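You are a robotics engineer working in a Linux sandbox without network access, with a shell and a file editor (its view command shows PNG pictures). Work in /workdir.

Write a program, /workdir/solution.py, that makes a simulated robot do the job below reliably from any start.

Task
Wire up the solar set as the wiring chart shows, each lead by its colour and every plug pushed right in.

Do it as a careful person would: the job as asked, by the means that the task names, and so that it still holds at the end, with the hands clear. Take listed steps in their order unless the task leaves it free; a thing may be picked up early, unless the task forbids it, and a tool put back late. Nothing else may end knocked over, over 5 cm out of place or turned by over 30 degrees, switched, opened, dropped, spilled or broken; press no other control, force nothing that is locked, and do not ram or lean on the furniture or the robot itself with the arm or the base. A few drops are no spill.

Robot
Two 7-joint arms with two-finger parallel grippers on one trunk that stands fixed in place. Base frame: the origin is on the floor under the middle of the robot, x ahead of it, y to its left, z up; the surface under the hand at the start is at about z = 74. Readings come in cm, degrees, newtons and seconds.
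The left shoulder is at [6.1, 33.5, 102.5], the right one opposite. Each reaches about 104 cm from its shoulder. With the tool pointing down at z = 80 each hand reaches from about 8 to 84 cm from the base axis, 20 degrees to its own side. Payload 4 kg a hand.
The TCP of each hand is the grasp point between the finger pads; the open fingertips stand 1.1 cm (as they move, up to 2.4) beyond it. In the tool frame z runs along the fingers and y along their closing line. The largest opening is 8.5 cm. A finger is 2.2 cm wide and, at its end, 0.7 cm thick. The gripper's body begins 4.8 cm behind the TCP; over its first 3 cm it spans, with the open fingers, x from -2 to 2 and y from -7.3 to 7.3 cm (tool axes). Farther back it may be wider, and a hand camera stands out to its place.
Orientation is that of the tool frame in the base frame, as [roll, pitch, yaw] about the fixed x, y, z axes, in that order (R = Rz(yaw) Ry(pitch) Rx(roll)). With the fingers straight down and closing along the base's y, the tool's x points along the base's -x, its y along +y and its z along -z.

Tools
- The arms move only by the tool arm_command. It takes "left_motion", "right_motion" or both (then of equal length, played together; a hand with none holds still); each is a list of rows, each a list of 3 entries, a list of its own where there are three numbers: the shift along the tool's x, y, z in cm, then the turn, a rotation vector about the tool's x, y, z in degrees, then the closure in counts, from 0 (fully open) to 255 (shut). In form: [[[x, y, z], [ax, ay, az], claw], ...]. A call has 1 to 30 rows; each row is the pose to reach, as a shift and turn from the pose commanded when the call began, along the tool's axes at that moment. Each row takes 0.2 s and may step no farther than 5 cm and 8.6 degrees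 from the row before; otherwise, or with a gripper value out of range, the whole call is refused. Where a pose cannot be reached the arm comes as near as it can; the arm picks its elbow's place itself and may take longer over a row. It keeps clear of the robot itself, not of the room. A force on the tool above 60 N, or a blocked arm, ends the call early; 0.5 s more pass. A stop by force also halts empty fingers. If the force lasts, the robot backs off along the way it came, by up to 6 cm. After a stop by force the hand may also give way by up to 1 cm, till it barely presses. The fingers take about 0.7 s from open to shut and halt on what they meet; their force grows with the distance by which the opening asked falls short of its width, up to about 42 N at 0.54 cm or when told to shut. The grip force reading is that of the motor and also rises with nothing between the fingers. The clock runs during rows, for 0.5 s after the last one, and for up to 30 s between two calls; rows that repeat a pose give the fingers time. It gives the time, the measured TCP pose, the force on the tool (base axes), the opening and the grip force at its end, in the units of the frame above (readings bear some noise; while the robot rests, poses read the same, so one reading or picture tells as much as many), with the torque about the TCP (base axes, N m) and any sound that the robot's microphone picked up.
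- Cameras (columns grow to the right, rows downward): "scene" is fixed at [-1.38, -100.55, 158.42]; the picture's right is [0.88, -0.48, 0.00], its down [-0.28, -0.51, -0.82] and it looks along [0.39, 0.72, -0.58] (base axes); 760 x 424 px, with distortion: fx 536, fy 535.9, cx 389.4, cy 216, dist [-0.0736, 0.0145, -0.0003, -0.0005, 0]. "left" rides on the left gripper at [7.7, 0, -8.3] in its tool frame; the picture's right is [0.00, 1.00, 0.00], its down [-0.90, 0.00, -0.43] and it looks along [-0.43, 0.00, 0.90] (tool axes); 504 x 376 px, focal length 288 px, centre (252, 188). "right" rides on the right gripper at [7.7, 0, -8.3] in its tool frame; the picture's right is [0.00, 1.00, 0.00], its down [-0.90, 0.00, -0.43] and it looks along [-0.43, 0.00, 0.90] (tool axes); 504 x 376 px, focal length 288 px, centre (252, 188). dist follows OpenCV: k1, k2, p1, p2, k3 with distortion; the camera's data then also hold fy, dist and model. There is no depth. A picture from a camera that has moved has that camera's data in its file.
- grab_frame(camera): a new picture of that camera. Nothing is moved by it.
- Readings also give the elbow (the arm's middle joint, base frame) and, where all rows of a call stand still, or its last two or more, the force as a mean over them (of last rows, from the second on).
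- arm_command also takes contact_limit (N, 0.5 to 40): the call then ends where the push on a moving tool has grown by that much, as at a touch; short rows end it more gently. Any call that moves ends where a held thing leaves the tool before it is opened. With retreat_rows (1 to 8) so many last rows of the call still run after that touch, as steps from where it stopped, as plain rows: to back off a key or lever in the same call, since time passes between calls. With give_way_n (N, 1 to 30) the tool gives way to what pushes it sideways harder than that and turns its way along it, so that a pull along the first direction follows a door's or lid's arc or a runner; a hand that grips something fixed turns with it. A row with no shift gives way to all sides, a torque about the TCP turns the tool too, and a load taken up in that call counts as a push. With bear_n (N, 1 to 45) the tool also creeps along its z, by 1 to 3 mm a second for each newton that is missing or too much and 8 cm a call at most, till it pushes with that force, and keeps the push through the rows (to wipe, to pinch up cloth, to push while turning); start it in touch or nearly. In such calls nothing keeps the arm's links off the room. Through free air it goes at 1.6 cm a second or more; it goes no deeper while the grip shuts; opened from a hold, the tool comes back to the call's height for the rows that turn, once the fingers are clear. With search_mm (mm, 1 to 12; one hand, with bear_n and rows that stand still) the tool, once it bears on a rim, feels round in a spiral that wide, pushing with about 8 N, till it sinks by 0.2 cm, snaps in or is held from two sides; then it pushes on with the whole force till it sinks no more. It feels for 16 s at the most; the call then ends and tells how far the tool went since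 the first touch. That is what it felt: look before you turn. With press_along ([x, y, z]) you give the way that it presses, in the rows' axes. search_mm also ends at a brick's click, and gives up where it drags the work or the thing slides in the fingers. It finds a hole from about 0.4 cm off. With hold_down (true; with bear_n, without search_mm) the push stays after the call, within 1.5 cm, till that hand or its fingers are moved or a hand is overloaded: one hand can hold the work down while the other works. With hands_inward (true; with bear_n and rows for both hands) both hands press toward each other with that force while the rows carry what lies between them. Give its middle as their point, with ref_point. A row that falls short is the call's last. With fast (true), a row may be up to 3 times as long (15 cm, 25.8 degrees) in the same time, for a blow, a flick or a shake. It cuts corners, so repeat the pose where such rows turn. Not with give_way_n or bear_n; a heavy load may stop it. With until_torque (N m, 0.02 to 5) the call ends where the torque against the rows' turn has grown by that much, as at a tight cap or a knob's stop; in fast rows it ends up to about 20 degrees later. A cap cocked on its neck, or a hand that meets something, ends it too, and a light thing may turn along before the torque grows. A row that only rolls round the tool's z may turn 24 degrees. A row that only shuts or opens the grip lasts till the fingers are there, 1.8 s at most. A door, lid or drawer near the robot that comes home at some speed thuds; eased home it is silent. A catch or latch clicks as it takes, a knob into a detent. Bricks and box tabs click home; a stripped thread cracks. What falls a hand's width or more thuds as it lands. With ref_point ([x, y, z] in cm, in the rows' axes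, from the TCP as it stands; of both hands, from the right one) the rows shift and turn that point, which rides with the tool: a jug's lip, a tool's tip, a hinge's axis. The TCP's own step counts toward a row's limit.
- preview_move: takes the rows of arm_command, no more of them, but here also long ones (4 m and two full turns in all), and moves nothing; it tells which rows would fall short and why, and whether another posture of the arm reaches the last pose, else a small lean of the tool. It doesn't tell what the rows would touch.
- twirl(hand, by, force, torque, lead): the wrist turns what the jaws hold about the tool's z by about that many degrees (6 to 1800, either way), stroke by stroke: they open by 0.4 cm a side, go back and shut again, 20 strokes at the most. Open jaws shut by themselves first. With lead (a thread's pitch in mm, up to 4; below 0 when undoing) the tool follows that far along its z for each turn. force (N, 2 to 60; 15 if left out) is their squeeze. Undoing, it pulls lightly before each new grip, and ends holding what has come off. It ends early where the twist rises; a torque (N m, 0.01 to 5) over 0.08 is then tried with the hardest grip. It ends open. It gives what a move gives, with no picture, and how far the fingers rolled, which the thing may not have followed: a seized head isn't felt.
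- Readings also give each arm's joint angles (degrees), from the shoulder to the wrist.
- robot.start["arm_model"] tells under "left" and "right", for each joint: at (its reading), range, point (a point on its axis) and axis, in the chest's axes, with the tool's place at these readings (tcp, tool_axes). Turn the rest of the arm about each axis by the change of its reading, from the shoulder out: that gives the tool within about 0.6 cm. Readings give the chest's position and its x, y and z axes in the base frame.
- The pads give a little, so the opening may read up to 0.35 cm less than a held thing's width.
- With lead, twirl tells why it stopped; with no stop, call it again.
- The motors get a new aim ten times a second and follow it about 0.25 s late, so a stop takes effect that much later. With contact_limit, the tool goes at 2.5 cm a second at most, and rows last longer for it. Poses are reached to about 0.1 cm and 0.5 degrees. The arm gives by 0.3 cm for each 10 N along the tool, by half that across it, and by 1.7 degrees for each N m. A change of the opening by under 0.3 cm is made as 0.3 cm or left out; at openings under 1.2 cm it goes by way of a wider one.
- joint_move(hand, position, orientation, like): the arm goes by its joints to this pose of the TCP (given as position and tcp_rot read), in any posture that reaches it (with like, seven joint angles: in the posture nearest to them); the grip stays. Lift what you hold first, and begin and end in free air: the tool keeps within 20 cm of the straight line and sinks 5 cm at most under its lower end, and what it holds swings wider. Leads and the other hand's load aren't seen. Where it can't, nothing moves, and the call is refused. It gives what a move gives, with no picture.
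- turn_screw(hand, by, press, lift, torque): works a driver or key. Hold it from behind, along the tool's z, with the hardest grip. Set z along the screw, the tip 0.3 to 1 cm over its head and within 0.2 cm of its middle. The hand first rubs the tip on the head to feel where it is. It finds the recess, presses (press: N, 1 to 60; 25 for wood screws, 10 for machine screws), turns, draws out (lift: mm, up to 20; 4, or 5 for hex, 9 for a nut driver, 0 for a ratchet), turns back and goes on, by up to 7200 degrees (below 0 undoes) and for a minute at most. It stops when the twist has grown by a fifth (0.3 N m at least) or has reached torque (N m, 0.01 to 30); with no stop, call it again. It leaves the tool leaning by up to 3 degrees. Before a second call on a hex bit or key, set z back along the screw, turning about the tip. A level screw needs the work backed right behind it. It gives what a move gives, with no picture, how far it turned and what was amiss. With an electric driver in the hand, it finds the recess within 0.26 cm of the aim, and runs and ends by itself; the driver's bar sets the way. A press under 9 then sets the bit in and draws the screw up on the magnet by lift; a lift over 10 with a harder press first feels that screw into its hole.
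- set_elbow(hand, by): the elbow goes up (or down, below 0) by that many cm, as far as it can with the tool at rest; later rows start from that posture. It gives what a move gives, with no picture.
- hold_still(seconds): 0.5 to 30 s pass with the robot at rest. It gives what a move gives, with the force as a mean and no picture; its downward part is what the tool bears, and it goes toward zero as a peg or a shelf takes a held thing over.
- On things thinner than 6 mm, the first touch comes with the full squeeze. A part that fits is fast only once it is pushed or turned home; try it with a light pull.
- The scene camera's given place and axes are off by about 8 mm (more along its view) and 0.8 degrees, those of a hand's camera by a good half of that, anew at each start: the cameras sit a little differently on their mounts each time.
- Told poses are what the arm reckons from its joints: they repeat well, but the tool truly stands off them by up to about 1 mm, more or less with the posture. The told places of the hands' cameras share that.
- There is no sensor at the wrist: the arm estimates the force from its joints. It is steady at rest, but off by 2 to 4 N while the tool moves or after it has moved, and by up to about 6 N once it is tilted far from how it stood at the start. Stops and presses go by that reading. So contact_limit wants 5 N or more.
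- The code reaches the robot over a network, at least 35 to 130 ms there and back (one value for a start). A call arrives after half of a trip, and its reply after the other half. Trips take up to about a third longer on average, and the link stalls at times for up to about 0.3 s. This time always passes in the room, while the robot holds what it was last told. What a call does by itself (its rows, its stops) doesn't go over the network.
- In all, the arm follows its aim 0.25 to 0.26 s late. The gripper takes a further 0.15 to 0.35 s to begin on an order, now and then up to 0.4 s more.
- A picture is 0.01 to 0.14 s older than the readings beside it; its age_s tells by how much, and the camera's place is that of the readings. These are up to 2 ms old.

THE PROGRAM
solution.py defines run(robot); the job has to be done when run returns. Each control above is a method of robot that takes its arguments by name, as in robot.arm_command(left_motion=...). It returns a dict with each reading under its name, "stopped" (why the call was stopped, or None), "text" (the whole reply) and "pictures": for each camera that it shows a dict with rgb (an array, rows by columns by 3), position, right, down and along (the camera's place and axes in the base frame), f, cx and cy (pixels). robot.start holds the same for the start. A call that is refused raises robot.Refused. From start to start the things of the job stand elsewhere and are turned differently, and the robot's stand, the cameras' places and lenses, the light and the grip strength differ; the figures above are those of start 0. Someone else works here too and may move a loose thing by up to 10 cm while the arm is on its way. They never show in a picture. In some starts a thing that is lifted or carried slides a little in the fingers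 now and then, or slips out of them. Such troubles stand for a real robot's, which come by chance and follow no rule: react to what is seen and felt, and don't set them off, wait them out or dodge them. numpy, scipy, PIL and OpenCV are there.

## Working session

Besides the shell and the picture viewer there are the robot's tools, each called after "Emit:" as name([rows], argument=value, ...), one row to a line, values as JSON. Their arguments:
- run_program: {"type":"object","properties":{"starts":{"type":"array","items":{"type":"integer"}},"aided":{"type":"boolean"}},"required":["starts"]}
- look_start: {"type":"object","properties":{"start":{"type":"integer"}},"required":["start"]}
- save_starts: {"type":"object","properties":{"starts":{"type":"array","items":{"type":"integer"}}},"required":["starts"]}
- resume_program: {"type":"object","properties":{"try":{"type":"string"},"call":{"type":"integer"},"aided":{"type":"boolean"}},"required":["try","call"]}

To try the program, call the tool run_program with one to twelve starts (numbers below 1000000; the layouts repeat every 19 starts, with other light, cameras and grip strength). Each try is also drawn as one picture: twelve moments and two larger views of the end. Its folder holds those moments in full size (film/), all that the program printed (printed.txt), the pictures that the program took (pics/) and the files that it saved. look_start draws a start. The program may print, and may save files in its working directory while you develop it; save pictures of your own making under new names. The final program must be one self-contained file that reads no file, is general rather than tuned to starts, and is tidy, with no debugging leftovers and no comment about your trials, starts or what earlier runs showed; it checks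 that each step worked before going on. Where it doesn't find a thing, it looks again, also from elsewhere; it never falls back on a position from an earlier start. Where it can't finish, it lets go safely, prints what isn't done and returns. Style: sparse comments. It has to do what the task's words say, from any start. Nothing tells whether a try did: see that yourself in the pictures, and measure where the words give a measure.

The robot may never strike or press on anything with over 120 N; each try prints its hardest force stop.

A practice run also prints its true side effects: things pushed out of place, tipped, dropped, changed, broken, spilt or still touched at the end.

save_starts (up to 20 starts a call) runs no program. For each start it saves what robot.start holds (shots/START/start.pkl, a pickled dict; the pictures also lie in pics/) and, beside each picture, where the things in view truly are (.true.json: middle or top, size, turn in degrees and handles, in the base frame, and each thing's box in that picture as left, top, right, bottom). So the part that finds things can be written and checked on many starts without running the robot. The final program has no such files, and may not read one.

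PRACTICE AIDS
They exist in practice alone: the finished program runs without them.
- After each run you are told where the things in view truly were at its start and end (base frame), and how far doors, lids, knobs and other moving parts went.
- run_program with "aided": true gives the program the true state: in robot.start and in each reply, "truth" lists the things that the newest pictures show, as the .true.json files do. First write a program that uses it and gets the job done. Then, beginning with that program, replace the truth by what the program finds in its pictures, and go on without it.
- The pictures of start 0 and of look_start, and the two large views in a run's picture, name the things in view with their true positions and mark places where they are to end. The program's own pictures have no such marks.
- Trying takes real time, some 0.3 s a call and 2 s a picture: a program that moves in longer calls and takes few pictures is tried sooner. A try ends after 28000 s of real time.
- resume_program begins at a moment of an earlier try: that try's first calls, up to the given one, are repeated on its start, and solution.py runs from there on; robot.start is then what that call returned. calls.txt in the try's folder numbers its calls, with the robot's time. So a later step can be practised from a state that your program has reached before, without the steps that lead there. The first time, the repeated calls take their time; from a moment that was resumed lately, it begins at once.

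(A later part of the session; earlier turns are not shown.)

```bash
cd /workdir && sed -n 1,520p src/d_job.py
```

```text
# ---------------------------------------------------------------- planning

STAND_OFF = -14.0
CARRY_HEIGHT = 9.5
LEAD_LENGTH = 47.0

Plan = collections.namedtuple('Plan', 'cost arm target grasp legs landing socket')


def grasp_of(plug, roll=0.0):
    """The hand's place to take a plug's body, a little behind its middle, just clear of the table."""
    return place_of(plug @ frame([0, 0, 0, 0, 0, roll]) @ frame([-0.38, 0, 0.025 * abs(roll) - 0.31, 0, 12]))


def clear_grasps(plug, seated):
    """The most upright grasp that keeps off the boxes, if any, in a list."""
    grasps = (grasp_of(plug, roll) for roll in (0, 3, -3, 6, -6, 9, -9))
    return [grasp for grasp in grasps if is_clear(grasp, seated, 0.3)][:1]


def seat(socket, roll=0.0):
    """The pose of a plug that is home in its socket."""
    return frame([*(SOCKETS[socket] - [1.35, 0, 0]), 0, 0, roll])


def raised(place, height=CARRY_HEIGHT, x=np.inf):
    return np.r_[min(place[0], x), place[1], height, place[3:]]


def hanging_over(spot, yaw):
    """The hand's place from which the whole lead hangs down over a spot."""
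    return np.r_[spot + 5 * heading(yaw), LEAD_LENGTH + 3, yaw, 45, 0]


def low_path(grasp, goal):
    return [raised(grasp), raised(grasp, x=STAND_OFF), raised(goal, x=STAND_OFF)]


def high_legs(arm, grasp, spot, goal):
    """Lifts a lead clear of the others, carries it over a spot, and lays it from there towards the goal."""
    up, out, end = low_path(grasp, goal)
    clear, top = hanging_over([STAND_OFF - 3, out[1]], goal[3]), hanging_over(spot, goal[3])
    turned = [np.r_[STAND_OFF, out[1], z, goal[3], pitch, 0] for z, pitch in ((34, 35), (27, 30), (20, 20), (12, 12))]
    risen = turned[np.argmin(arm.strain(turned) + [0, 5, 10, 15])]
    laid = raised(end, max(LEAD_LENGTH - np.linalg.norm(end[:2] - top[:2]), CARRY_HEIGHT))
    return [[up, out, turned[-1], risen, clear], [top], [shifted(top, z=-3), laid, end]]


class Table:
    """The leads on the table, as they were last seen from above."""

    def __init__(self):
        self.grid = level_grid(0.3)
        self.map = {colour: np.zeros(self.grid.shape[:2], np.float32) for colour in CHART}

    def note(self, view):
        paint = {colour: view.sample(amount, self.grid) for colour, amount in view.paint().items()}
        paint['black'] = np.maximum(paint['black'], view.sample(view.dark_lines, self.grid))
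        strongest = np.max(list(paint.values()), axis=0)
        seen = view.sample(view.free, self.grid) > 0.99
        seen &= on_table(self.grid, 0.6 if view.arm.calibrated else 2)
        for colour in CHART:
            self.map[colour][seen] = (paint[colour] * (paint[colour] >= strongest))[seen]

    def read(self, image, points):
        index = (np.asarray(points)[..., :2] - self.grid[0, 0, :2]) / CELL
        return ndimage.map_coordinates(image, np.moveaxis(index.reshape(-1, 2), -1, 0), order=1, mode='nearest')

    def clutter(self, colour):
        return np.max([self.map[c] for c in CHART if c != colour], axis=0)

    def room(self, colour):
        """How far each point is from the other leads."""
        return ndimage.distance_transform_edt(self.clutter(colour) < 0.5) * CELL

    def hindrance(self, colour, pose):
        """How much lies where the fingers would come down, from 0 to 1."""
        points = np.mgrid[-1.7:0.95:0.15, -2:2.05:0.15, 0:1].reshape(3, -1).T
        cover = [self.read(self.map[c], apply(pose, points)) * ((c != colour) | (np.abs(points[:, 1]) > 1.0)) for c in CHART]
        return min(1.0, 8 * np.mean(np.max(cover, axis=0) > 0.5))

    def points(self, colour):
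        pieces, _ = ndimage.label(self.map[colour] > 0.35, np.ones((3, 3)))
        large = (pieces > 0) & (np.bincount(pieces.ravel())[pieces] > 40)
        return self.grid[::2, ::2][large[::2, ::2]][:, :2]

    def cord(self, colour):
        """Points on a lead, and the distance along it from each to each."""
        points = self.points(colour)
        if not 30 < len(points) < 2000:
            raise Trouble(f'the {colour} lead was not seen')
        gaps = spatial.distance_matrix(points, points)
        links = np.maximum(csgraph.minimum_spanning_tree(gaps * (gaps < 5)).toarray(), gaps * (gaps < 0.7))
        along = csgraph.dijkstra(links, directed=False)
        joined = max(np.isfinite(along), key=np.sum)
        return points[joined], along[np.ix_(joined, joined)]


class Planner:
    """Weighs the next moves for one lead."""

    def __init__(self, cell, colour):
        self.cell, self.table, self.colour = cell, cell.table, colour
        self.empty = sorted(set(CHART[colour]) - cell.seated)
        self.anchors = [SOCKETS[socket] for socket in CHART[colour] if socket in cell.seated]
        self.room = self.table.room(colour)
        seats = [(1.5 * abs(roll), grasp_of(seat(socket, roll)), socket)
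                 for socket in self.empty for roll in (0, -12, 12, -24, 24)]
        seats = [option for option in seats if is_clear(option[1], cell.seated, 0.2)]
        self.seats = {arm: arm.turns(seats) for arm in cell.arms}
        self.spots = {socket: self.spots_beside(socket) for socket in self.empty if not self.anchors}
        rests = [(np.array([x, y], float), yaw) for y in range(-84, 16, 4)
                 for x, yaw in ((-12, 0), (-14, -90), (-14, 90), (-18, -90), (-18, 90))]
        self.rests = [(self.lying(xy, yaw, self.empty) + self.staleness(xy), xy, yaw) for xy, yaw in rests
                      if all(np.linalg.norm(xy - anchor[:2]) < 32 for anchor in self.anchors)]

    def staleness(self, xy):
        return 40 * sum(np.linalg.norm(xy - before) < 2.5 for before in self.cell.tried[self.colour])

    def lying(self, xy, yaw, sockets):
        """How ill a plug would lie there, to be taken to one of the sockets."""
        onward = min((strain + cost + 0.1 * abs(grasp[3] - goal[3]) for arm in self.cell.arms
                      for strain, grasp in arm.turns([(0, grasp_of(frame([*xy, 0.6, yaw])))])
                      for cost, goal, socket in self.seats[arm] if socket in sockets), default=150)
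        return onward + 15 * excess(4.5, self.table.read(self.room, [xy, xy - 1.5 * heading(yaw)]).min())

    def spots_beside(self, socket):
        """Where the far plug may be laid while the near one goes to this socket."""
        others, y = set(self.empty) - {socket}, SOCKETS[socket][1]
        spots = [(np.array([x, y + side]), bearing([x + 19, side]), abs(x + 17) + 0.5 * abs(abs(side) - 24))
                 for x in (-12, -14, -16, -18, -20) for side in (-28, -24, -20, -16, -12, 12, 16, 20, 24, 28)]
        return [(cost + self.lying(xy, yaw, others), xy) for xy, yaw, cost in spots if on_table(xy, 8)]

    def ways(self, arm, grasp):
        """The (cost, legs, landing, socket) ways on from a grasp of a plug: to a socket, or to a better place."""
        for socket in self.empty:
            for cost, goal, _ in [option for option in self.seats[arm] if option[2] == socket][:4]:
                if self.anchors:
                    yield cost, [low_path(grasp, goal)], goal[:2], socket
                    continue
                costs, spots = zip(*self.spots[socket])
                for k in np.argsort(arm.strain([hanging_over(spot, goal[3]) for spot in spots]) + costs)[:3]:
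                    yield cost + costs[k], high_legs(arm, grasp, spots[k], goal), spots[k], socket
        rests = [(cost + 0.5 * np.linalg.norm(xy - grasp[:2]), grasp_of(frame([*xy, 0.68, yaw])))
                 for cost, xy, yaw in self.rests]
        for cost, goal in arm.turns(rests)[:6]:
            yield cost + 100, [low_path(grasp, goal) + [raised(goal), goal]], goal[:2], None

    def ranked(self, plans):
        plans = [plan._replace(cost=plan.cost + plan.arm.effort(sum(plan.legs, [])) + 20 * (plan.arm is not self.cell.active))
                 for plan in plans]
        return sorted((plan for plan in plans if plan.cost < np.inf), key=first)

    def by_plug(self, plugs, patience):
        """Plans that take one of the plugs, unless more than the patience stands in the way."""
        bother = [80 * self.table.hindrance(self.colour, plug) + self.staleness(plug[:2, 3]) for plug, _ in plugs]
        takes = [(cost + 100 * (plugs[0][1] - overlap) + 2 * abs(grasp[5]), grasp, plug)
                 for cost, (plug, overlap) in zip(bother, plugs) if cost < patience
                 for grasp in clear_grasps(plug, self.cell.seated)]
        return self.ranked(Plan(taking + cost, arm, plug, grasp, *way) for arm in self.cell.arms
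                           for taking, grasp, plug in arm.turns(takes) for cost, *way in self.ways(arm, grasp))

    def cord_grasps(self, plugs):
        """The (cost, grasp, cord's pose, length to the loose end, length to the socket) ways to take the cord."""
        points, along = self.table.cord(self.colour)
        gaps = np.linalg.norm(points - (self.anchors or [points[0]])[0][:2], axis=1)
        lengths = along[gaps.argmin()] + gaps.min()
        ends = [np.linalg.norm(points - plug[:2, 3], axis=1).argmin() for plug, _ in plugs] or [lengths.argmax()]
        tails = along[ends].min(axis=0)
        for k in np.flatnonzero(tails > 3.5)[::3]:
            near = np.linalg.norm(points - points[k], axis=1) < 1.6
            middle = points[near].mean(axis=0)
            spread, axes = np.linalg.eigh((points[near] - middle).T @ (points[near] - middle) / near.sum())
            if spread[0] > 0.08 or spread[1] < 0.5:
                continue
            yaw = bearing(axes[:, 1] * -np.sign(tails[near] @ (points[near] - middle) @ axes[:, 1]))
            pose = frame([*middle, 0.3, yaw])
            cost = (2 * tails[k] + 150 * self.table.hindrance(self.colour, pose @ frame([0.4, 0, 0]))
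                    + self.staleness(middle) + 5 * excess(middle[0], -6) + 5 * excess(-26, middle[0]))
            for flip in (0, 180):
                grasps = ((abs(askew) + pitch, np.r_[middle, 0.03 + 0.018 * pitch, yaw + flip + askew, pitch, 0])
                          for askew in (0, 20, -20, 40, -40) for pitch in (0, 10))
                for awkward, grasp in itertools.islice((g for g in grasps if is_clear(g[1], self.cell.seated)), 1):
                    yield cost + awkward, grasp, pose, tails[k], min(lengths[k], LEAD_LENGTH - tails[k])

    def tugs(self, arm, grasp, pose, tail, length):
        """The (cost, legs, landing) ways to lift the loose end by the cord and lay it on a free place."""
        tail, options = min(tail, 15), []
        for cost, xy, yaw in self.rests:
            hand_yaw = yaw + wrap(grasp[3] - place_of(pose)[3])
            top = np.r_[xy - 3 * heading(yaw), max(tail + 4, CARRY_HEIGHT), hand_yaw, 0, 0]
            down = np.r_[xy - tail * heading(yaw), 0.9, hand_yaw, 0, 0]
            taut = max((np.linalg.norm(p[:3] - anchor) - length + 2 for p in (top, down) for anchor in self.anchors), default=0)
            if on_table(down, 7):
                options.append((cost + np.linalg.norm(xy - grasp[:2]) + 30 * excess(taut, 0), down, top, xy))
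        for cost, down, top, xy in arm.turns(options)[:6]:
            top = np.r_[top[:3], down[3:]]
            out = raised(grasp, x=-11)
            yield cost, [[raised(grasp, 4), out, np.r_[out[:2], top[2:]], top, raised(down, 3), down]], xy

    def by_cord(self, plugs):
        takes = list(self.cord_grasps(plugs))
        return self.ranked(Plan(taking + cost, arm, pose, grasp, legs, landing, None) for arm in self.cell.arms
                           for taking, grasp, pose, *lengths in arm.turns(takes)[:8]
                           for cost, legs, landing in self.tugs(arm, grasp, pose, *lengths))


# ---------------------------------------------------------------- the job

class Cell:
    def __init__(self, robot):
        self.robot, self.reply = robot, robot.start
        self.arms = [Arm(self, side) for side in ('left', 'right')]
        self.active = None
        self.table = Table()
        self.seated = set()
        self.tried = {colour: [] for colour in CHART}
        self.expected = {}

    def find_board(self):
        views = [View(arm, self.robot.start['pictures'][arm.side]) for arm in self.arms]
        spots = [dark_spots(view) for view in views]
        votes, place = match_row(np.concatenate(spots))
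        for (yaw, tilt), arm in itertools.product(((0, 25), (-40, 25), (40, 25), (0, 45)), self.arms):
            if votes < 7.5 and arm.move(np.r_[arm.place[:2], max(arm.place[2], 32), yaw, tilt, 0], rest=2):
                spots.append(dark_spots(arm.look()))
                votes, place = max((votes, place), match_row(spots[-1]), match_row(np.concatenate(spots[-2:])), key=first)
        dbg('board', votes, place)
        if votes < 5.5:
            raise Trouble('the solar set was not found')
        for view in views:
            view.arm.site = view.arm.board = frame(place + [0, 0, TABLE_HEIGHT, 0])
            view.update()
            self.table.note(view)

    def use(self, arm):
        if arm is not self.active:
            for other in self.arms:
                if other is not arm:
                    other.park()
            self.active = arm
        if not arm.calibrated and not arm.calibrate():
            raise Trouble(f'the {arm.side} camera could not be set right')

    def look_from(self, options):
        """A picture by the arm that gets most easily to one of the (cost, place) options."""
        def effort(arm):
            return min(arm.turns(options), key=first, default=[999])[0] + 12 * (arm is not self.active)

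        for arm in sorted(self.arms, key=effort):
            if effort(arm) < 999:
                self.use(arm)
                arm.claw = GAP
                if arm.go(options):
                    view = arm.look()
                    self.table.note(view)
                    return view
        return None

    def overview(self, y):
        """A picture of the table's whole depth round y."""
        return self.look_from([(0.7 * abs(side) + 0.3 * abs(yaw) + tilt,
                                np.r_[np.array([-14, y + side]) - back * heading(yaw), 28, yaw, tilt, 0])
                               for side in (0, -8, 8, -16, 16) for yaw in (0, -30, 30) for tilt, back in ((0, 3.3), (15, 10.6))])

    def find(self, colour):
        """The loose plugs of a lead, looked for where they should be and then all over the table."""
        points = self.table.points(colour)
        y = self.expected.pop(colour, np.median(points[:, 1]) + 4 if len(points) else -38)
        self.table.map[colour][:] = 0
        anchors = [SOCKETS[socket][1] for socket in CHART[colour] if socket in self.seated]
        farther = [at for at in (5, -17, -39, -61, -83) if abs(at - y) > 8 and all(abs(at - a) < 45 for a in anchors)]
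        for at in [y] + sorted(farther, key=lambda at: abs(at - y)):
            view = self.overview(at)
            plugs = find_plugs(view, colour) if view else []
            dbg('find', colour, at, *[np.r_[place_of(p)[[0, 1, 3]].round(1), o] for p, o in plugs[:3]])
            if plugs and plugs[0][1] > 0.66:
                return [plug for plug in plugs[:3] if plug[1] > plugs[0][1] - 0.15]
        return []

    def choose(self, plans):
        """The first of the plans that its arm can follow; the hand is then over the grasp."""
        for plan in plans[:8]:
            self.use(plan.arm)
            plan.arm.claw = GAP
            if plan.arm.reach(shifted(plan.grasp, z=6)) and plan.arm.can_follow([plan.grasp, *sum(plan.legs, [])]):
                dbg('plan', plan.cost, plan.arm.side, plan.grasp[[0, 1, 3, 5]].round(), plan.landing, plan.legs[-1][-1][[0, 1, 3, 5]].round(), plan.socket)
                return plan
            dbg('cannot', plan.arm.side, plan.grasp[[0, 1, 3, 5]].round(), plan.landing, plan.socket, _REC[0].log[-1][2].get('text', '')[17:150])
        return None

    def sight(self, arm, colour, plug, place):
        """A picture from near a plug, and where it shows the plug."""
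        if not arm.reach(place):
            raise Trouble('the hand did not get to the plug')
        view = arm.look()
        self.table.note(view)
        near = [(np.linalg.norm(pose[:2, 3] - plug[:2, 3]), pose) for pose, overlap in find_plugs(view, colour) if overlap > 0.62]
        distance, pose = min(near, key=first, default=(np.inf, None))
        if distance > 2.5:
            raise Trouble('the plug is not where it was')
        return view, pose

    def pick(self, arm, colour, plug, grasp):
        """Takes a plug by its body; gives the hand's pose as seen from the plug."""
        def grasp_at(pose):
            grasps = clear_grasps(pose, self.seated)
            if not grasps or abs(wrap(grasps[0][3] - grasp[3])) > 45:
                raise Trouble('the plug does not lie as it seemed')
            return place_of(frame(grasps[0]), grasp[3])

        above, plug = self.sight(arm, colour, plug, shifted(grasp, z=6))
        grasp = grasp_at(plug)
        sides = [shifted(grasp, *(step * heading(grasp[3] + 90)), z=7) for step in (7, -7, 5, -5)]
        sides = [side for side in sides if is_clear(side, self.seated, 1.5)] + [shifted(grasp, z=12)]
        aside, _ = self.sight(arm, colour, plug, sides[np.argmin(arm.strain(sides) + 4 * np.arange(len(sides)))])
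        plug, overlap = locate_plug([above, aside], colour, plug)
        dbg('hover', place_of(plug), overlap, self.table.hindrance(colour, plug))
        if overlap < 0.62:
            raise Trouble('the plug was not seen well')
        grasp = grasp_at(plug)
        arm.settle(shifted(grasp, z=6), shifted(grasp, z=3), grasp)
        opening = arm.grip(SHUT)
        hold = place_of(np.linalg.inv(plug @ frame([0, 0, 0, 0, 0, grasp[5]])) @ frame(arm.actual))
        dbg('gripped', opening, arm.reading('finger_force'), hold, arm.force())
        if not 1.1 < opening < 1.35:
            self.let_go(arm)
            raise Trouble('the fingers missed the plug')
        return frame(hold * [1, 0, 1, 0, 1, 0])

    def let_go(self, arm):
        arm.move(arm.actual, ease=1)
        arm.grip(GAP)
        arm.move(shifted(arm.place, x=-1, z=6))

    def put_down(self, arm, colour):
        """Lays what the hand holds on a free place of the table close by."""
        here = arm.place
        if arm.opening > 0.2:
            places = [np.r_[x, here[1] + side, 0.45, here[3], 12, 0] for x in range(-17, -10, 2) for side in range(-8, 9, 2)]
            costs = (15 * excess(3.5, self.table.read(self.table.room(colour), places)) + arm.strain(places)
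                     + np.linalg.norm((places - here)[:, :2], axis=1))
            place = places[np.argmin(costs)]
            arm.move(raised(here, max(here[2], CARRY_HEIGHT)), raised(place), place, step=3)
        self.expected[colour] = arm.place[1]
        self.let_go(arm)

    def push(self, arm, home):
        """Pushes along the socket, ever harder, till the plug snaps in; else gives where it first bore."""
        lead, depth, reached = arm.lead(home), -0.6, []
        for force in (7, 13, 19, 25, 31, 37, 43):
            aim = shifted(home, x=depth) + force * lead
            going = arm.send([(arm.place + aim) / 2, aim, aim])
            reached.append(arm.actual[0] - home[0])
            dbg('push', force, arm.actual - home, arm.force(), 'snap' in self.reply['text'], arm.opening)
            if 'snap' in self.reply['text']:
                return True, reached[0]
            if not going or reached[-1] > 0.55 or (force == 13 and reached[-1] < min(reached[0] + 0.06, -0.2)):
                break
            depth = reached[-1] + (0.15 if force < 12 else 0.35)
        return False, reached[0]

    def insert(self, arm, socket, hold, above):
        home = place_of(seat(socket, above[5]) @ hold, above[3])
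        if not arm.settle(shifted(home, x=-4, z=4), shifted(home, x=-2.7, z=0.3), shifted(home, x=-1.7)):
            return False
        dev_look(arm)
        snapped, depth = self.push(arm, home)
        for rise in np.array([0.4, -0.4]) * np.sign(-0.8 - depth):
            if not snapped and arm.opening > 1.1 and depth < -0.2:
                arm.move(arm.actual, shifted(home, x=-1.9), step=1)
                snapped = arm.settle(shifted(home, x=-1.7, z=rise)) and self.push(arm, shifted(home, z=rise))[0]
        if snapped:
            self.let_go(arm)
            self.seated.add(socket)
        else:
            arm.move(arm.actual, shifted(home, x=-3), step=1)
        return snapped

    def carry(self, colour, plan):
        """Takes a plug to its socket, or to a place from where it can be taken there."""
        arm = plan.arm
        hold = self.pick(arm, colour, plan.target, plan.grasp)
        self.expected[colour] = plan.landing[1]
        hanging = len(plan.legs) > 1
        carried = all(arm.move(*leg, step=3.5, ease=7 if hanging else 3, rest=2) and dev_leg(arm, hanging) for leg in plan.legs)
        dbg('carried', carried, arm.opening, arm.force(), self.reply['t'])
        if not carried or arm.opening < 1.1:
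            self.put_down(arm, colour)
            raise Trouble('the plug could not be carried')
        if not plan.socket:
            self.let_go(arm)
        elif not self.insert(arm, plan.socket, hold, plan.legs[-1][-1]):
            self.put_down(arm, colour)
            raise Trouble('the plug did not go home')

    def tug(self, colour, plan):
        """Takes a lead by its cord and lays its loose end where it can be taken."""
        arm = plan.arm
        self.table.note(arm.look())
        points = self.table.points(colour)
        near = points[np.linalg.norm(points - plan.grasp[:2], axis=1) < 1.2]
        if len(near) < 4:
            raise Trouble('the cord is not where it was')
        grasp = np.r_[near.mean(axis=0), plan.grasp[2:]]
        arm.settle(shifted(grasp, z=3), grasp)
        held = 0.1 < arm.grip(SHUT) < 1.4
        dbg('cord', arm.opening, arm.actual, arm.force())
        self.expected[colour] = plan.landing[1]
        if held and not arm.move(*plan.legs[0], step=3, contact_limit=8):
            arm.move(raised(arm.place, 1.5))
        dbg('tugged', arm.opening, arm.force())
        self.let_go(arm)

    def advance(self, colour, attempt):
        plugs = self.find(colour)
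        planner = Planner(self, colour)
        plan, action = self.choose(planner.by_plug(plugs, 45 + 4 * attempt)), self.carry
        if not plan:
            dbg('TUG')
            plan, action = self.choose(planner.by_cord(plugs)), self.tug
        if not plan:
            raise Trouble(f'the {colour} lead cannot be taken')
        self.tried[colour].append(plan.target[:2, 3])
        action(colour, plan)

    def inspect(self):
        """Looks at all sockets from the front; one whose hole shows twice is empty."""
        holes = collections.Counter()
        for y in (-2, -14, -26, -38, -50, -62, -74):
            view = self.look_from([(0.5 * abs(yaw) + abs(tilt - 35), self.arms[0].aimed(np.array([0, y, 5]), 30, yaw, tilt))
                                   for yaw in (0, -20, 20, -40, 40) for tilt in (20, 35, 50)])
            holes.update(socket for socket in self.seated if view and find_ring(view, SOCKETS[socket], 0.3) is not None)
        dbg('inspect', dict(holes))
        self.seated -= {socket for socket, count in holes.items() if count > 1}

    def missing(self):
        return [colour for colour in CHART if not set(CHART[colour]) <= self.seated]

    def wire(self):
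        self.find_board()
        for _ in range(ROUNDS):
            for colour, attempt in itertools.product(CHART, range(9)):
                try:
                    if colour in self.missing():
                        self.advance(colour, attempt)
                except Trouble as trouble:
                    dbg('TROUBLE', trouble)
            self.inspect()
            if not self.missing():
                return


ROUNDS = 1


def run(robot):
    cell = Cell(robot)
    cell.wire()
    for arm in cell.arms:
        arm.park()
    dbg('END', cell.missing())
```

```bash
cd /workdir && cat src/b_vision.py && cat dev_shim.py build.sh sm.py d.sh
```

```text
# ---------------------------------------------------------------- pictures

class View:
    """A picture from a hand's camera; its arm knows where the camera truly sits."""

    def __init__(self, arm, picture):
        self.arm, self.rgb, self.told_f = arm, picture['rgb'], picture['f']
        self.centre = np.array([picture['cx'], picture['cy']]) - 0.5
        self.told = np.eye(4)
        axes = np.array([picture['right'], picture['down'], picture['along']]).T
        self.told[:3, :3] = Rotation.from_matrix(axes).as_matrix()
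        self.told[:3, 3] = picture['position']
        self.opening, self.joints = arm.opening, arm.joints
        self.painted = None
        self.update()

    def update(self):
        to_board = np.linalg.inv(self.arm.board_at(self.joints))
        self.pose = to_board @ self.told @ frame(self.arm.camera_error[:6])
        self.inverse = np.linalg.inv(self.pose)
        self.hand = to_board @ self.told @ np.linalg.inv(self.arm.mount)
        self.f = self.told_f * (1 + self.arm.camera_error[6] / 100)

    def project(self, points):
        q = apply(self.inverse, points)
        return q[..., :2] / np.maximum(q[..., 2:], 0.5) * self.f + self.centre

    def on_level(self, pixels, z):
        rays = np.insert((pixels - self.centre) / self.f, 2, 1, axis=-1) @ self.pose[:3, :3].T
        return self.pose[:3, 3] + rays * (z - self.pose[2, 3]) / np.minimum(rays[..., 2:], -1e-3)

    def sample(self, image, points):
        uv = self.project(points).astype(np.float32)
        return cv2.remap(image, uv[..., 0], uv[..., 1], cv2.INTER_LINEAR)

    def scale(self, point):
        return self.f / apply(self.inverse, point)[2]

    def unhidden(self):
        """1 where the fingers don't hide the picture."""
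        mask = np.ones(self.rgb.shape[:2], np.uint8)
        w = self.opening / 2
        pad = [(1.2, w - 0.03, -0.1), (1.2, w + 0.8, -0.1), (1.2, w + 1.4, 0.5),
               (1.3, w + 1.7, 3.9), (1.2, w - 0.03, 3.9)]
        link = [(1.6, w - 0.03, 3.4), (1.6, w + 3.7, 3.8), (2.1, 7.3, 9.0), (2.1, 0.4, 9.0)]
        for part, side in itertools.product((pad, link), (1, -1)):
            corners = [(x * face, y * side, z) for x, y, z in part for face in (1, -1)]
            outline = cv2.convexHull((self.project(apply(self.hand, corners)) * 8).astype(np.int32))
            cv2.fillConvexPoly(mask, outline, 0, shift=3)
        return mask.astype(np.float32)

    def paint(self):
        """How much of each pixel each lead covers, from 0 to about 1."""
        if self.painted is None:
            self.free = self.unhidden()
            pixels = np.stack(np.mgrid[:self.rgb.shape[0], :self.rgb.shape[1]][::-1], axis=-1)
            self.table = on_table(self.on_level(pixels, 0.3)) & (self.free > 0)
            rgb = cv2.GaussianBlur(self.rgb, (0, 0), 0.6)
            if self.table.sum() > 15000:
                self.arm.wood = np.median(rgb[self.table], axis=0)
            ratio = (rgb + 10.0) / (self.arm.wood + 10.0)
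            light = np.where(self.table, np.minimum(ratio.mean(axis=2), 2.5), 1)
            light = cv2.medianBlur((100 * light).astype(np.uint8), min(int(4.5 * self.f / self.pose[2, 3]), 120) | 1)
            red, green, blue = np.moveaxis(ratio, -1, 0) / np.maximum(light / 100, 0.5)
            paint = {}
            for colour, (a, b) in CHROMA.items():
                amount = ((red - green) * a + (blue - green) * b) / (a * a + b * b)
                aside = np.abs((red - green) * b - (blue - green) * a) / (a * a + b * b)
                paint[colour] = np.maximum(amount, 0) * ramp(aside / np.maximum(amount, 0.3), 0.75, 0.4)
            paint['blue'] *= ramp(blue / red, 1.2, 1.6) * ramp(red, 1.2, 0.95)
            paint['white'] = np.minimum(paint['white'], (red - 0.7) / 0.55) * ramp(blue / red, 2.6, 2.1)
            paint['white'] *= ramp(red, 0.85, 1.1)
            paint['green'] *= ramp(red, 1.25, 1.05)
            gloss = {'orange': ramp(red, 1.1, 1.65) * ramp(red - np.maximum(green, blue), 0, 0.12) * ramp(green, 0.95, 1.1),
                     'yellow': ramp(red, 1.1, 1.6) * ramp(green - np.maximum(red, blue), 0, 0.15)}
            for colour in gloss:
                paint[colour] = np.maximum(paint[colour] * ramp(red, 0.7, 1.1), gloss[colour])
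            coloured = ndimage.maximum_filter(np.max([paint[c] for c in ('blue', 'green', 'red')], axis=0), 7)
            paint['black'] = ramp(1.5 * blue - 2.5 * red, -0.7, -0.2) * ramp(red, 0.85, 0.65) * ramp(coloured, 0.45, 0.3)
            grey = np.max([red, green, blue], axis=0).astype(np.float32)
            kernel = np.ones((int(1.1 * self.f / self.pose[2, 3]) | 1,) * 2)
            lines = ramp(cv2.morphologyEx(grey, cv2.MORPH_BLACKHAT, kernel), 0.1, 0.35) * ramp(grey, 0.95, 0.8)
            coloured = ndimage.maximum_filter(np.max([paint[c] for c in CHROMA], axis=0), len(kernel))
            self.dark_lines = (lines * ramp(coloured, 0.5, 0.3)).astype(np.float32)
            self.painted = {colour: (np.clip(amount, 0, 1.5) * self.free).astype(np.float32)
                            for colour, amount in paint.items()}
        return self.painted

    def others(self, colour):
        paint = self.paint()
        strongest = np.max([paint[c] for c in CHART if c != colour], axis=0)
        return ((strongest > 0.5) & (strongest > paint[colour])).astype(np.float32)


# ---------------------------------------------------------------- the board

def dark_spots(view):
    """Places at the sockets' height where a dark spot has a light ring round it."""
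    grey = cv2.GaussianBlur(view.rgb.min(axis=2).astype(np.float32), (0, 0), 0.7)
    v, u = np.nonzero((grey == ndimage.minimum_filter(grey, 3))
                      & (ndimage.maximum_filter(grey, 9) > grey + 30))
    points = view.on_level(np.c_[u, v], ROW[0, 2])
    depth = apply(view.inverse, points)[:, 2]
    radii = np.linspace(0.2, 0.65, 6)[:, None, None] * view.f / depth
    angles = np.radians(np.arange(0, 360, 30))[:, None]
    ring = ndimage.map_coordinates(grey, [v + radii * np.sin(angles), u + radii * np.cos(angles)], order=1)
    rise = ring.max(axis=0) - grey[v, u]
    return points[(depth < 75) & (rise.min(axis=0) > np.maximum(22, 0.4 * rise.max(axis=0))), :2]


def match_row(spots):
    """Where the row of sockets fits the spots best, and about how many of them agree."""
    best = 0.0, None
    if len(spots):
        tree = spatial.cKDTree(spots)
        for yaw in range(-90, 91):
            row = apply(frame([0, 0, 0, yaw]), ROW)[:, :2]
            origins = (spots[:, None] - row[1::2]).reshape(-1, 2)
            misses = tree.query(origins[:, None] + row, distance_upper_bound=3)[0]
            votes = np.exp(-(misses / 1.2) ** 2).sum(axis=1)
            if votes.max() > best[0]:
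                best = votes.max(), np.r_[origins[votes.argmax()], 0, yaw]
    return best


def find_ring(view, socket, reach):
    """The middle of an empty socket on the boxes' front plane, or None."""
    cell, radius = 0.04, 14
    uv = view.project(socket)
    if (uv < 12).any() or (uv > 2 * view.centre - 12).any() or not 6 < view.scale(socket) < 40:
        return None
    span = np.arange(-round(reach / cell) - radius, round(reach / cell) + radius + 1) * cell
    z, y = np.meshgrid(span, span, indexing='ij')
    patch = view.sample(view.rgb, socket + np.stack([0 * y, y, z], axis=-1)).mean(axis=2, dtype=np.float32)
    r = np.hypot(*np.mgrid[-radius:radius + 1, -radius:radius + 1])
    ring = cv2.GaussianBlur(np.clip(r - 0.3 / cell + 0.5, 0, 1).astype(np.float32), (0, 0), 1.5)
    fit = cv2.matchTemplate(patch, ring, cv2.TM_CCOEFF_NORMED, mask=(r < radius - 0.5).astype(np.float32))
    fit = np.nan_to_num(fit, posinf=0, neginf=0)
    i, j = np.unravel_index(fit.argmax(), fit.shape)
    if fit[i, j] < 0.88 or not 0 < min(i, j) <= max(i, j) < len(fit) - 1:
        return None
    if np.ptp(patch[i:i + 2 * radius + 1, j:j + 2 * radius + 1][r < radius - 2]) < 25:
        return None
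    dz, dy = ((a - c) / (2 * (a - 2 * b + c)) for a, b, c in (fit[i - 1:i + 2, j], fit[i, j - 1:j + 2]))
    return socket + [0, span[j + radius] + dy * cell, span[i + radius] + dz * cell]


def adjust(arm, views, reach):
    """Fits the board's place and the errors of camera and joints to the sockets seen; gives the misses in px."""
    seen = []
    for view in views:
        rings = [(socket, find_ring(view, socket, reach)) for socket in ROW]
        rings = np.array([pair for pair in rings if pair[1] is not None])
        if len(rings) >= 2:
            seen.append((view, rings[:, 0], view.project(rings[:, 1])))

    def misses(state):
        arm.site, arm.camera_error, arm.joint_error = frame(state[:4]), state[4:11], state[11:]
        for view in views:
            view.update()
        return [(view.project(sockets) - pixels).ravel() for view, sockets, pixels in seen]

    def weighed(state):
        pixels = np.concatenate([[], *misses(state)])
        return np.r_[np.arcsinh(pixels / reach) * reach / 0.15, (state[2] - TABLE_HEIGHT) / 0.15,
                     state[4:11] / [0.5, 0.5, 1.0, 0.6, 0.6, 0.6, 0.2], state[11:] / 0.08]

    start = np.r_[place_of(arm.site)[:4], arm.camera_error, arm.joint_error]
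    return [np.abs(pixels) for pixels in misses(optimize.least_squares(weighed, start).x)]


# ---------------------------------------------------------------- plugs

def outline_distance(view, pose, part, pixels):
    """Distance in px of pixels from the outline of a part of a plug, below 0 inside it."""
    turn = np.radians(np.arange(0, 360, 15))
    rims = [np.c_[np.full(24, x), r * np.cos(turn), r * np.sin(turn)] for x, r in part]
    points = view.project(apply(pose, np.concatenate(rims)))
    axis = points[24:].mean(axis=0) - points[:24].mean(axis=0)
    flanks = np.radians([84, 87, 93, 96, 264, 267, 273, 276])
    angles = np.arctan2(axis[1], axis[0]) + np.r_[turn, flanks]
    normals = np.array([np.cos(angles), np.sin(angles)])
    return (pixels @ normals - (points @ normals).max(axis=0)).max(axis=1)


class Patch:
    """The pixels round a plug in one view, to compare its outline with."""

    def __init__(self, view, colour, pose, margin):
        self.view = view
        scale = view.scale(pose[:3, 3])
        middle, size = view.project(pose[:3, 3]), (3.0 + margin) * scale
        low = np.maximum(middle - size, 0).astype(int)
        high = np.minimum(middle + size, 2 * view.centre).astype(int)
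        pixels = np.mgrid[low[0]:max(low[0], high[0]), low[1]:max(low[1], high[1])].reshape(2, -1).T
        body, tail, pin = (outline_distance(view, pose, part, pixels) for part in (BODY, TAIL, PIN))
        cord = outline_distance(view, pose, ((-3.8, 0.9), (-2.75, 0.6)), pixels)
        at = pixels[:, 1], pixels[:, 0]
        paint = view.paint()[colour][at]
        keep = (np.minimum(body, tail) < margin * scale) & (cord > 0) & (view.free[at] > 0)
        keep &= view.others(colour)[at] == 0
        if colour in ('white', 'black'):
            keep &= (pin > 0.1 * scale) | (body < 0)
        core = keep & (body < -0.15 * scale)
        self.seen = core.sum() / max(1, (body < -0.15 * scale).sum())
        full = np.clip(np.percentile(paint[core], 40), 0.6, 2.0) if core.sum() > 5 else 1.0
        self.pixels, self.paint = pixels[keep].astype(float), np.minimum(paint[keep] / full, 1)

    def drawn(self, pose, grow=0.0):
        distance = np.minimum(*(outline_distance(self.view, pose, part, self.pixels) for part in (BODY, TAIL)))
        return 0.5 - 0.5 * np.tanh((distance - grow) / 1.6)

    def overlap(self, pose):
        drawn = self.drawn(pose)
        return np.minimum(drawn, self.paint).sum() / max(1.0, np.maximum(drawn, self.paint).sum())


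def fit_plug(views, colour, pose, sigma, margins=(0.7, 0.35)):
    """Fits a plug's outline to the views. Sigma: how far each of x, y, z, yaw, pitch may differ."""
    sigma = np.array(sigma, float)
    free, change = sigma > 0, np.zeros(5)

    def moved(values):
        change[free] = values[:free.sum()]
        return pose @ frame(change)

    def misses(values, patches):
        now = moved(values)
        return np.concatenate([p.drawn(now, grow) - p.paint for p, grow in zip(patches, values[free.sum():])]
                              + [values[:free.sum()] / sigma[free], values[free.sum():] / 0.7])

    values = np.zeros(free.sum() + len(views))
    steps = np.r_[np.array([0.1, 0.1, 0.1, 3, 3])[free], np.ones(len(views))]
    for margin in margins:
        patches = [Patch(view, colour, moved(values), margin) for view in views]
        values = optimize.least_squares(lambda v: misses((v - 100) * steps, patches), values / steps + 100,
                                        diff_step=5e-4, max_nfev=15, ftol=1e-3).x
        values = (values - 100) * steps
    return moved(values), min(p.overlap(moved(values)) * (p.seen > 0.3) for p in patches)


def locate_plug(views, colour, pose):
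    """A plug's pose from several views; it rests on the table unless it is clearly seen to be propped up."""
    pose, overlap = fit_plug(views, colour, pose, [1, 1, 0.5, 20, 10])
    x, y, z, yaw, pitch, _ = place_of(pose)
    dbg('free', place_of(pose))
    pitch *= abs(pitch - 1.5) > 9
    resting = max(heading(abs(pitch)) @ (radius, abs(end)) for end, radius in BODY + PIN)
    return fit_plug(views, colour, frame([x, y, max(resting, z - 0.35), yaw, pitch]), [1, 1, 0, 20, 0], (0.35,))[0], overlap


CELL = 0.15


def level_grid(z):
    """Points over the table and a little beyond it."""
    return np.moveaxis(np.mgrid[TABLE[0] - 3:2:CELL, TABLE[2]:TABLE[3]:CELL, z:z + 1], 0, -1)[:, :, 0]


def find_plugs(view, colour):
    """The plugs of one colour that lie on the table in this view, best first."""
    points = level_grid(0.6)
    paint = view.sample(np.minimum(view.paint()[colour], 1), points)
    thick = cv2.GaussianBlur(paint, (0, 0), 0.45 / CELL) - 0.7 * cv2.GaussianBlur(paint, (0, 0), 1.5 / CELL)
    peaks = np.argwhere((thick > 0.3) & (thick == ndimage.maximum_filter(thick, 13)) & on_table(points, 0.8))
    body = np.mgrid[-1.1:1.2:0.22, -0.35:0.4:0.35].reshape(2, -1).T
    flanks = np.array([(x, y) for x in np.arange(-1.2, 2.1, 0.4) for y in (-1.05, 1.05)] + [(2.7, 0), (3.1, 0)] * 3)
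    tail = np.array([(x, 0) for x in np.arange(-2.9, -1.5, 0.2)])
    trials = np.array(list(itertools.product(np.arange(-0.9, 1, 0.3), (-0.15, 0, 0.15), range(0, 360, 8))))
    along = heading(trials[:, 2]).T
    across = along @ [[0, 1], [-1, 0]]
    plugs = []
    for peak in sorted(peaks, key=lambda p: -thick[tuple(p)])[:8]:
        def mean_at(shape):
            xy = ((shape[:, :1] + trials[:, 0])[..., None] * along + (shape[:, 1:] + trials[:, 1])[..., None] * across)
            return ndimage.map_coordinates(paint, np.moveaxis(peak + xy / CELL, -1, 0), order=1).mean(axis=0)

        score = mean_at(body) - 1.2 * mean_at(flanks) + 0.4 * mean_at(tail)
        k = score.argmax()
        xy = points[tuple(peak)][:2] + trials[k, 0] * along[k] + trials[k, 1] * across[k]
        if score[k] > 0.55 and all(np.linalg.norm(xy - p[:2, 3]) > 1.1 for p, _ in plugs):
            pose, overlap = fit_plug([view], colour, frame([*xy, 0.6, trials[k, 2]]), [1, 1, 0, 20, 0], (0.6,))
            ahead = view.sample(view.paint()[colour], apply(pose, np.mgrid[2:3.3:0.2, -0.8:0.9:0.1, 0:1].T[0]))
            overlap -= 0.15 * (ahead.max(axis=0).min() > 0.3)
            if overlap > 0.58 and all(np.linalg.norm(pose[:2, 3] - p[:2, 3]) > 1.1 for p, _ in plugs):
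                plugs.append((pose, overlap))
    return sorted(plugs, key=lambda plug: -plug[1])




# ---- development only
import pickle as _pickle, time as _time, traceback as _tb
class _Rec:
    def __init__(s, robot):
        s.r=robot; s.Refused=robot.Refused; s.start=robot.start; s.log=[('start',{},s.pack(robot.start))]; s.t0=_time.time()
    def pack(s, reply):
        o=dict(reply)
        o['pictures']={c:dict(p,rgb=cv2.imencode('.png',p['rgb'])[1]) for c,p in reply.get('pictures',{}).items()}
        return o
    def __getattr__(s, name):
        def call(**kw):
            try: reply=getattr(s.r,name)(**kw)
            except s.Refused as e:
                s.log.append((name,kw,{'refused':str(e)})); dbg('REFUSED',name,e); raise
            s.log.append((name,kw,s.pack(reply)))
            if reply.get('stopped'): dbg('STOPPED',reply['stopped'][:110])
            return reply
        return call
_REC=[None]
import io as _io
_OUT=_io.StringIO() if 'DRY' not in globals() else None
def dbg(*a):
    np.set_printoptions(precision=2,suppress=True,linewidth=200)
    r=_REC[0]
    print('[%d]'%(len(r.log)-1 if r else 0),*[round(float(x),2) if isinstance(x,(float,np.floating)) else ' '.join(str(x).split()) for x in a],file=_OUT,flush=True)
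def dev_look(arm): arm.look()
def dev_leg(arm,hanging):
    if hanging and arm.place[2]>40: arm.look(); dbg('top',arm.place,arm.force())
    return True
_run=run
def run(robot):
    rec=_REC[0]=_Rec(robot)
    try: _run(rec)
    except Exception: print(_tb.format_exc())
    finally:
        open('dbg.txt','w').write(_OUT.getvalue()); _pickle.dump(rec.log,open('log.pkl','wb')); print('wall %.0f s, cpu %.0f s'%(_time.time()-rec.t0,_time.process_time()))
#!/bin/bash
cd /workdir
cat src/a_head.py src/b_vision.py src/c_arm.py src/d_job.py dev_shim.py > solution.py
[ -n "$1" ] && echo "$1" >> solution.py
python3 -m py_compile solution.py && wc -l solution.py
import sys,glob,re,collections
for f in sorted(glob.glob(f'runs/{sys.argv[1]}*/dbg.txt'),key=lambda f:int(re.search(r'start(\d+)',f)[1])):
    out=[];pend='';tug=False
    L=open(f).read().split('\n')
    for i,l in enumerate(L):
        m=re.match(r'\[(\d+)\] (\w+) ?(.*)',l)
        if not m: continue
        n,k,r=m.groups()
        if k=='find':
            c=r.split()[0][:3].upper()
            if c!=pend: out.append('| '+c); pend=c
        if k=='TUG': tug=True
        if k=='plan':
            if tug: out.append('TUG@'+n)
            elif r.endswith('None'): out.append('move')
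            tug=False
        if k=='cord' and float(r.split()[0])<0.1: out.append('(empty)')
        if k in('END','inspect'): out.append('\n   %s %s'%(k,r) if r not in('{}',) else '')
        if k=='push' and not re.match(r'\[\d+\] push (?!7 )',L[i+1]): out.append(('ok' if 'True' in r else 'NOSNAP@%s(%s)'%(n,r.split('[')[1].split()[0])))
        if k in('TROUBLE','STOPPED','REFUSED'): out.append('!%s@%s'%('_'.join(r.replace('the ','').split()[-3:]) if k=='TROUBLE' else k+':'+r[:40],n))
    o=[]
    for x in out:
        if o and x[:1]=='!' and o[-1].split('@')[0]==x.split('@')[0]: o[-1]+='+'
        else: o.append(x)
    print(f.split('/')[1],' '.join(o))
#!/bin/bash
# d.sh RUN START FROM TO
awk -v a=$3 -v b=$4 '{n=substr($1,2,length($1)-2)+0; if(n>=a&&n<=b) print}' runs/$1_start$2/dbg.txt | grep -v "] free " | cut -c1-${5:-170}
```

```bash
cd /workdir && cat t_dry.py; cat t_lay.py; ls; ls runs | tail -30; ls runs/012_start5 | head; python sm.py 012
```

```text
import pickle,sys,time
DRY=1
exec(open('solution.py').read())
class R:
    Refused=KeyError
def show(P): return [len(P),round(P[0].cost),P[0].arm.side[0],P[0].grasp[[0,1,3]].round().astype(int),P[0].landing.round().astype(int),P[0].legs[-1][-1][[0,1,3,5]].round().astype(int),P[0].socket] if P else ['NONE']
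for k in map(int,sys.argv[1:]):
    r=R(); r.start=pickle.load(open(f'shots/{k}/start.pkl','rb'))
    Arm.move=lambda *a,**k: False
    c=Cell(r); views=[View(a,r.start['pictures'][a.side]) for a in c.arms]; c.find_board()
    for v in views: v.update()
    for col in CHART:
        pl=max([find_plugs(v,col) for v in views],key=lambda p:sum(o for _,o in p[:2]))[:2]
        t=time.time(); Q=Planner(c,col); t1=time.time(); P=Q.by_plug(pl,45); t2=time.time()
        try: T=Q.by_cord(pl)
        except Trouble: T=[]
        dbg(k,col[:3],t1-t,t2-t1,time.time()-t2,*show(P),'|',*show(T))
from rp import *
# the overview after each first insertion, with the planned spot
ims=[]
for r in sys.argv[1:]:
    r=r if '_' in r else RUN+'_start'+r; RUN=r.split('_')[0]; R=Replay(r); D=R.dbg
    for n,(i,k,t) in enumerate(D):
        if k!='plan' or t.endswith('None'): continue
        nxt=[(j,kk,tt) for j,kk,tt in D[n+1:]]; e=[m for m,x in enumerate(nxt) if x[1]=='find']
        if not e: continue
        seg=nxt[:e[0]]
        if not any(x[1]=='top' for x in seg) or not any(x[1]=='push' and 'True' in x[2] for x in seg): continue
        f=nxt[e[0]]; col=f[2].split()[0]; v=R.view(R.grabs(0,f[0]+1)[-1]); spot=nums(t)[1]; sock=SOCKETS[t.split('] ')[-1]]
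        G=level_grid(0.3); y=np.clip((spot[1]+sock[1])/2,-72,-2); G=G[:,np.abs(G[0,:,1]-y)<26][::-1,::-1][:,:340]
        im=np.ascontiguousarray(v.sample(v.rgb,G)[...,::-1]); c=((G[0,0,:2]-spot)/CELL).astype(int)
        cv2.circle(im,(int(c[1]),int(c[0])),8,(255,0,255),2); im=cv2.resize(im,None,fx=.66,fy=.66,interpolation=cv2.INTER_AREA)
        cv2.putText(im,f'{r.split("start")[1]}:{f[0]} {col[:3]} {spot[1]-sock[1]:.0f}',(3,145),0,.45,(255,255,0),1); ims.append(im)
cv2.imwrite('view/a.png',mont(ims,8))
__pycache__
ba0.py
ba1.py
base.py
base2.py
build.sh
cal0.pkl
candA.pkl
candB.pkl
coarse.pkl
d.sh
dev_shim.py
geo.py
lg.py
mk_cand.py
mk_pairs.py
mont.py
pairs011.pkl
pics
prev.pkl
pv011.pkl
rp.py
runs
shots
sm.py
solution.py
src
src_v1
src_v2
start0
t_board.py
t_cal.py
t_cal5.py
t_calls.py
t_cand.py
t_col.py
t_cross.py
t_dry.py
t_hand.py
t_ik.py
t_ins.py
t_lay.py
t_lin.py
t_map.py
t_mix.py
t_near.py
t_ortho.py
t_paint.py
t_pair.py
t_post.py
t_prev.py
t_push.py
t_q.py
t_room.py
t_see.py
t_stat.py
t_thin.py
t_tug.py
view
009_start2
009_start3
010_start0
010_start1
010_start2
010_start3
010_start4
010_start5
010_start6
010_start7
011_start0
011_start1
011_start2
011_start3
011_start4
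011_start5
011_start6
011_start7
012_start0
012_start1
012_start10
012_start11
012_start2
012_start3
012_start4
012_start5
012_start6
012_start7
012_start8
012_start9
calls.txt
dbg.txt
film
film.png
log.pkl
pics
printed.txt
solution.py
012_start0 | YEL ok ok | ORA ok TUG@110 !STOPPED:stopped in row 14 (left hand): the force@114 TUG@147 ok | BLA TUG@186 ok TUG@231 TUG@256 !STOPPED:stopped in row 26 (left hand): the force@261 TUG@272 TUG@287 !STOPPED:stopped in row 7 (left hand): the force @291 ok | RED TUG@325 !STOPPED:stopped in row 8 (left hand): the force @329 TUG@342 ok ok | GRE TUG@411 ok ok | WHI TUG@480 ok ok | BLU move move !not_be_carried@581 TUG@589 TUG@604 TUG@620 TUG@635 TUG@649 TUG@663 TUG@678  
   END ['blue']
012_start1 | YEL ok ok | ORA ok ok | BLA TUG@155 ok ok | RED ok TUG@250 ok | GRE ok TUG@315 ok | WHI ok ok | BLU move move move move ok ok  
   END []
012_start2 | YEL ok TUG@56 TUG@70 ok | ORA ok ok | BLA TUG@185 move ok ok | RED ok ok | GRE ok ok | WHI ok ok | BLU move move move NOSNAP@512(0.04) NOSNAP@522(0.67) NOSNAP@527(0.67) !not_go_home@532 TUG@540 TUG@554 TUG@568 ok !as_it_seemed@616  
   END ['blue']
012_start3 | YEL move move move move move move TUG@145 TUG@159 TUG@173 | ORA ok ok | BLA ok TUG@279 !STOPPED:stopped in row 10 (right hand): the forc@283 TUG@296 TUG@323 !where_it_was@324 TUG@341 !where_it_was@342 TUG@359 !where_it_was@360 TUG@376 !STOPPED:stopped in row 5 (right hand): the force@381 ok | RED TUG@416 ok TUG@460 !STOPPED:stopped in row 7 (right hand): the force@464 TUG@474 TUG@489 !STOPPED:stopped in row 12 (right hand): the held@511 !not_be_carried@514 TUG@520 NOSNAP@549(0.65) NOSNAP@558(0.67) !STOPPED:stopped in row 7 (right hand): the held @559 !not_go_home@562 TUG@577 !where_it_was@578 | GRE ok TUG@613 NOSNAP@643(-0.08) NOSNAP@647(-0.54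) NOSNAP@651(-0.65) !not_go_home@656 ok | WHI ok ok | BLU move move move move move move !fingers_missed_plug@844 move ok ok  
   END ['yellow', 'red']
012_start4 | YEL ok ok | ORA ok ok | BLA ok ok | RED ok ok | GRE ok ok | WHI ok !not_be_carried@362 !STOPPED:stopped in row 6 (right hand): the arm w@364 !STOPPED:stopped in row 4 (right hand): the held @366 ok | BLU move move ok ok 
   inspect {'controller load': 4} 
   END ['black']
012_start5 | YEL ok ok | ORA ok ok | BLA TUG@156 !STOPPED:stopped in row 16 (right hand): the forc@161 !STOPPED:stopped in row 9 (right hand): the arm w@167 !STOPPED:stopped in row 6 (right hand): the arm w@169++ !STOPPED:stopped in row 5 (right hand): the force@192 !not_be_carried@196 !cannot_be_taken@199++ TUG@222 NOSNAP@257(-0.79) ok ok | RED ok ok | GRE TUG@346 NOSNAP@380(-0.77) ok ok | WHI ok ok | BLU move ok ok  
   END []
012_start6 | YEL ok ok | ORA ok move !where_it_was@174+ TUG@192 ok | BLA !cannot_be_taken@231++++ TUG@247 !STOPPED:stopped in row 12 (right hand): the forc@252 NOSNAP@282(-1.08) NOSNAP@286(-1.13) NOSNAP@290(-1.5) !not_go_home@295 NOSNAP@323(-0.7) NOSNAP@328(-1.03) NOSNAP@332(-0.7) !not_go_home@337 ok | RED ok ok | GRE ok ok | WHI ok TUG@506 ok | BLU ok ok  
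   END ['black']
012_start7 | YEL ok ok | ORA ok ok | BLA ok ok | RED ok TUG@234 ok | GRE ok ok | WHI ok ok | BLU ok TUG@415 ok  
   END []
012_start8 | YEL TUG@31 NOSNAP@64(-0.09) !STOPPED:stopped in row 3 (left hand): the arm wa@65 NOSNAP@65(-0.09) NOSNAP@69(-0.63) NOSNAP@73(-0.65) !not_go_home@78 ok ok | ORA ok ok | BLA ok ok | RED ok ok | GRE ok ok | WHI !was_not_seen@382++++++++ | BLU TUG@542 move ok NOSNAP@621(-0.53) ok  
   END ['white']
012_start9 | YEL ok ok | ORA ok ok | BLA TUG@167 !STOPPED:stopped in row 1 (right hand): the force@188 NOSNAP@201(0.62) NOSNAP@207(0.61) NOSNAP@211(0.62) !not_go_home@216 ok ok | RED NOSNAP@291(-0.8) NOSNAP@295(-1.17) ok ok | GRE ok ok | WHI ok ok | BLU NOSNAP@465(-0.8) NOSNAP@470(-0.76) ok !where_it_was@488+ TUG@501 ok  
   END []
012_start10 | YEL ok ok | ORA NOSNAP@104(0.62) !STOPPED:stopped in row 8 (left hand): the held t@105 NOSNAP@110(0.65) !not_go_home@114 TUG@121 !where_it_was@122 TUG@130 !where_it_was@131 TUG@167 ok ok | BLA TUG@241 NOSNAP@272(-0.8) NOSNAP@276(-0.83) ok ok | RED ok ok | GRE ok ok | WHI ok ok | BLU ok NOSNAP@531(-0.15) NOSNAP@535(-0.79) NOSNAP@539(-0.75) !not_go_home@544 NOSNAP@566(-0.12) NOSNAP@571(-0.68) NOSNAP@576(-0.67) !not_go_home@581 ok  
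   END []
012_start11 | YEL ok ok | ORA ok ok | BLA TUG@168 !STOPPED:stopped in row 6 (right hand): the force@173 ok ok | RED TUG@236 !STOPPED:stopped in row 19 (right hand): the forc@240 NOSNAP@272(0.55) NOSNAP@276(0.55) NOSNAP@285(0.53) !not_go_home@290 ok ok | GRE ok ok | WHI ok ok | BLU ok ok  
   END []
```

View /workdir/runs/012_start1/film.png

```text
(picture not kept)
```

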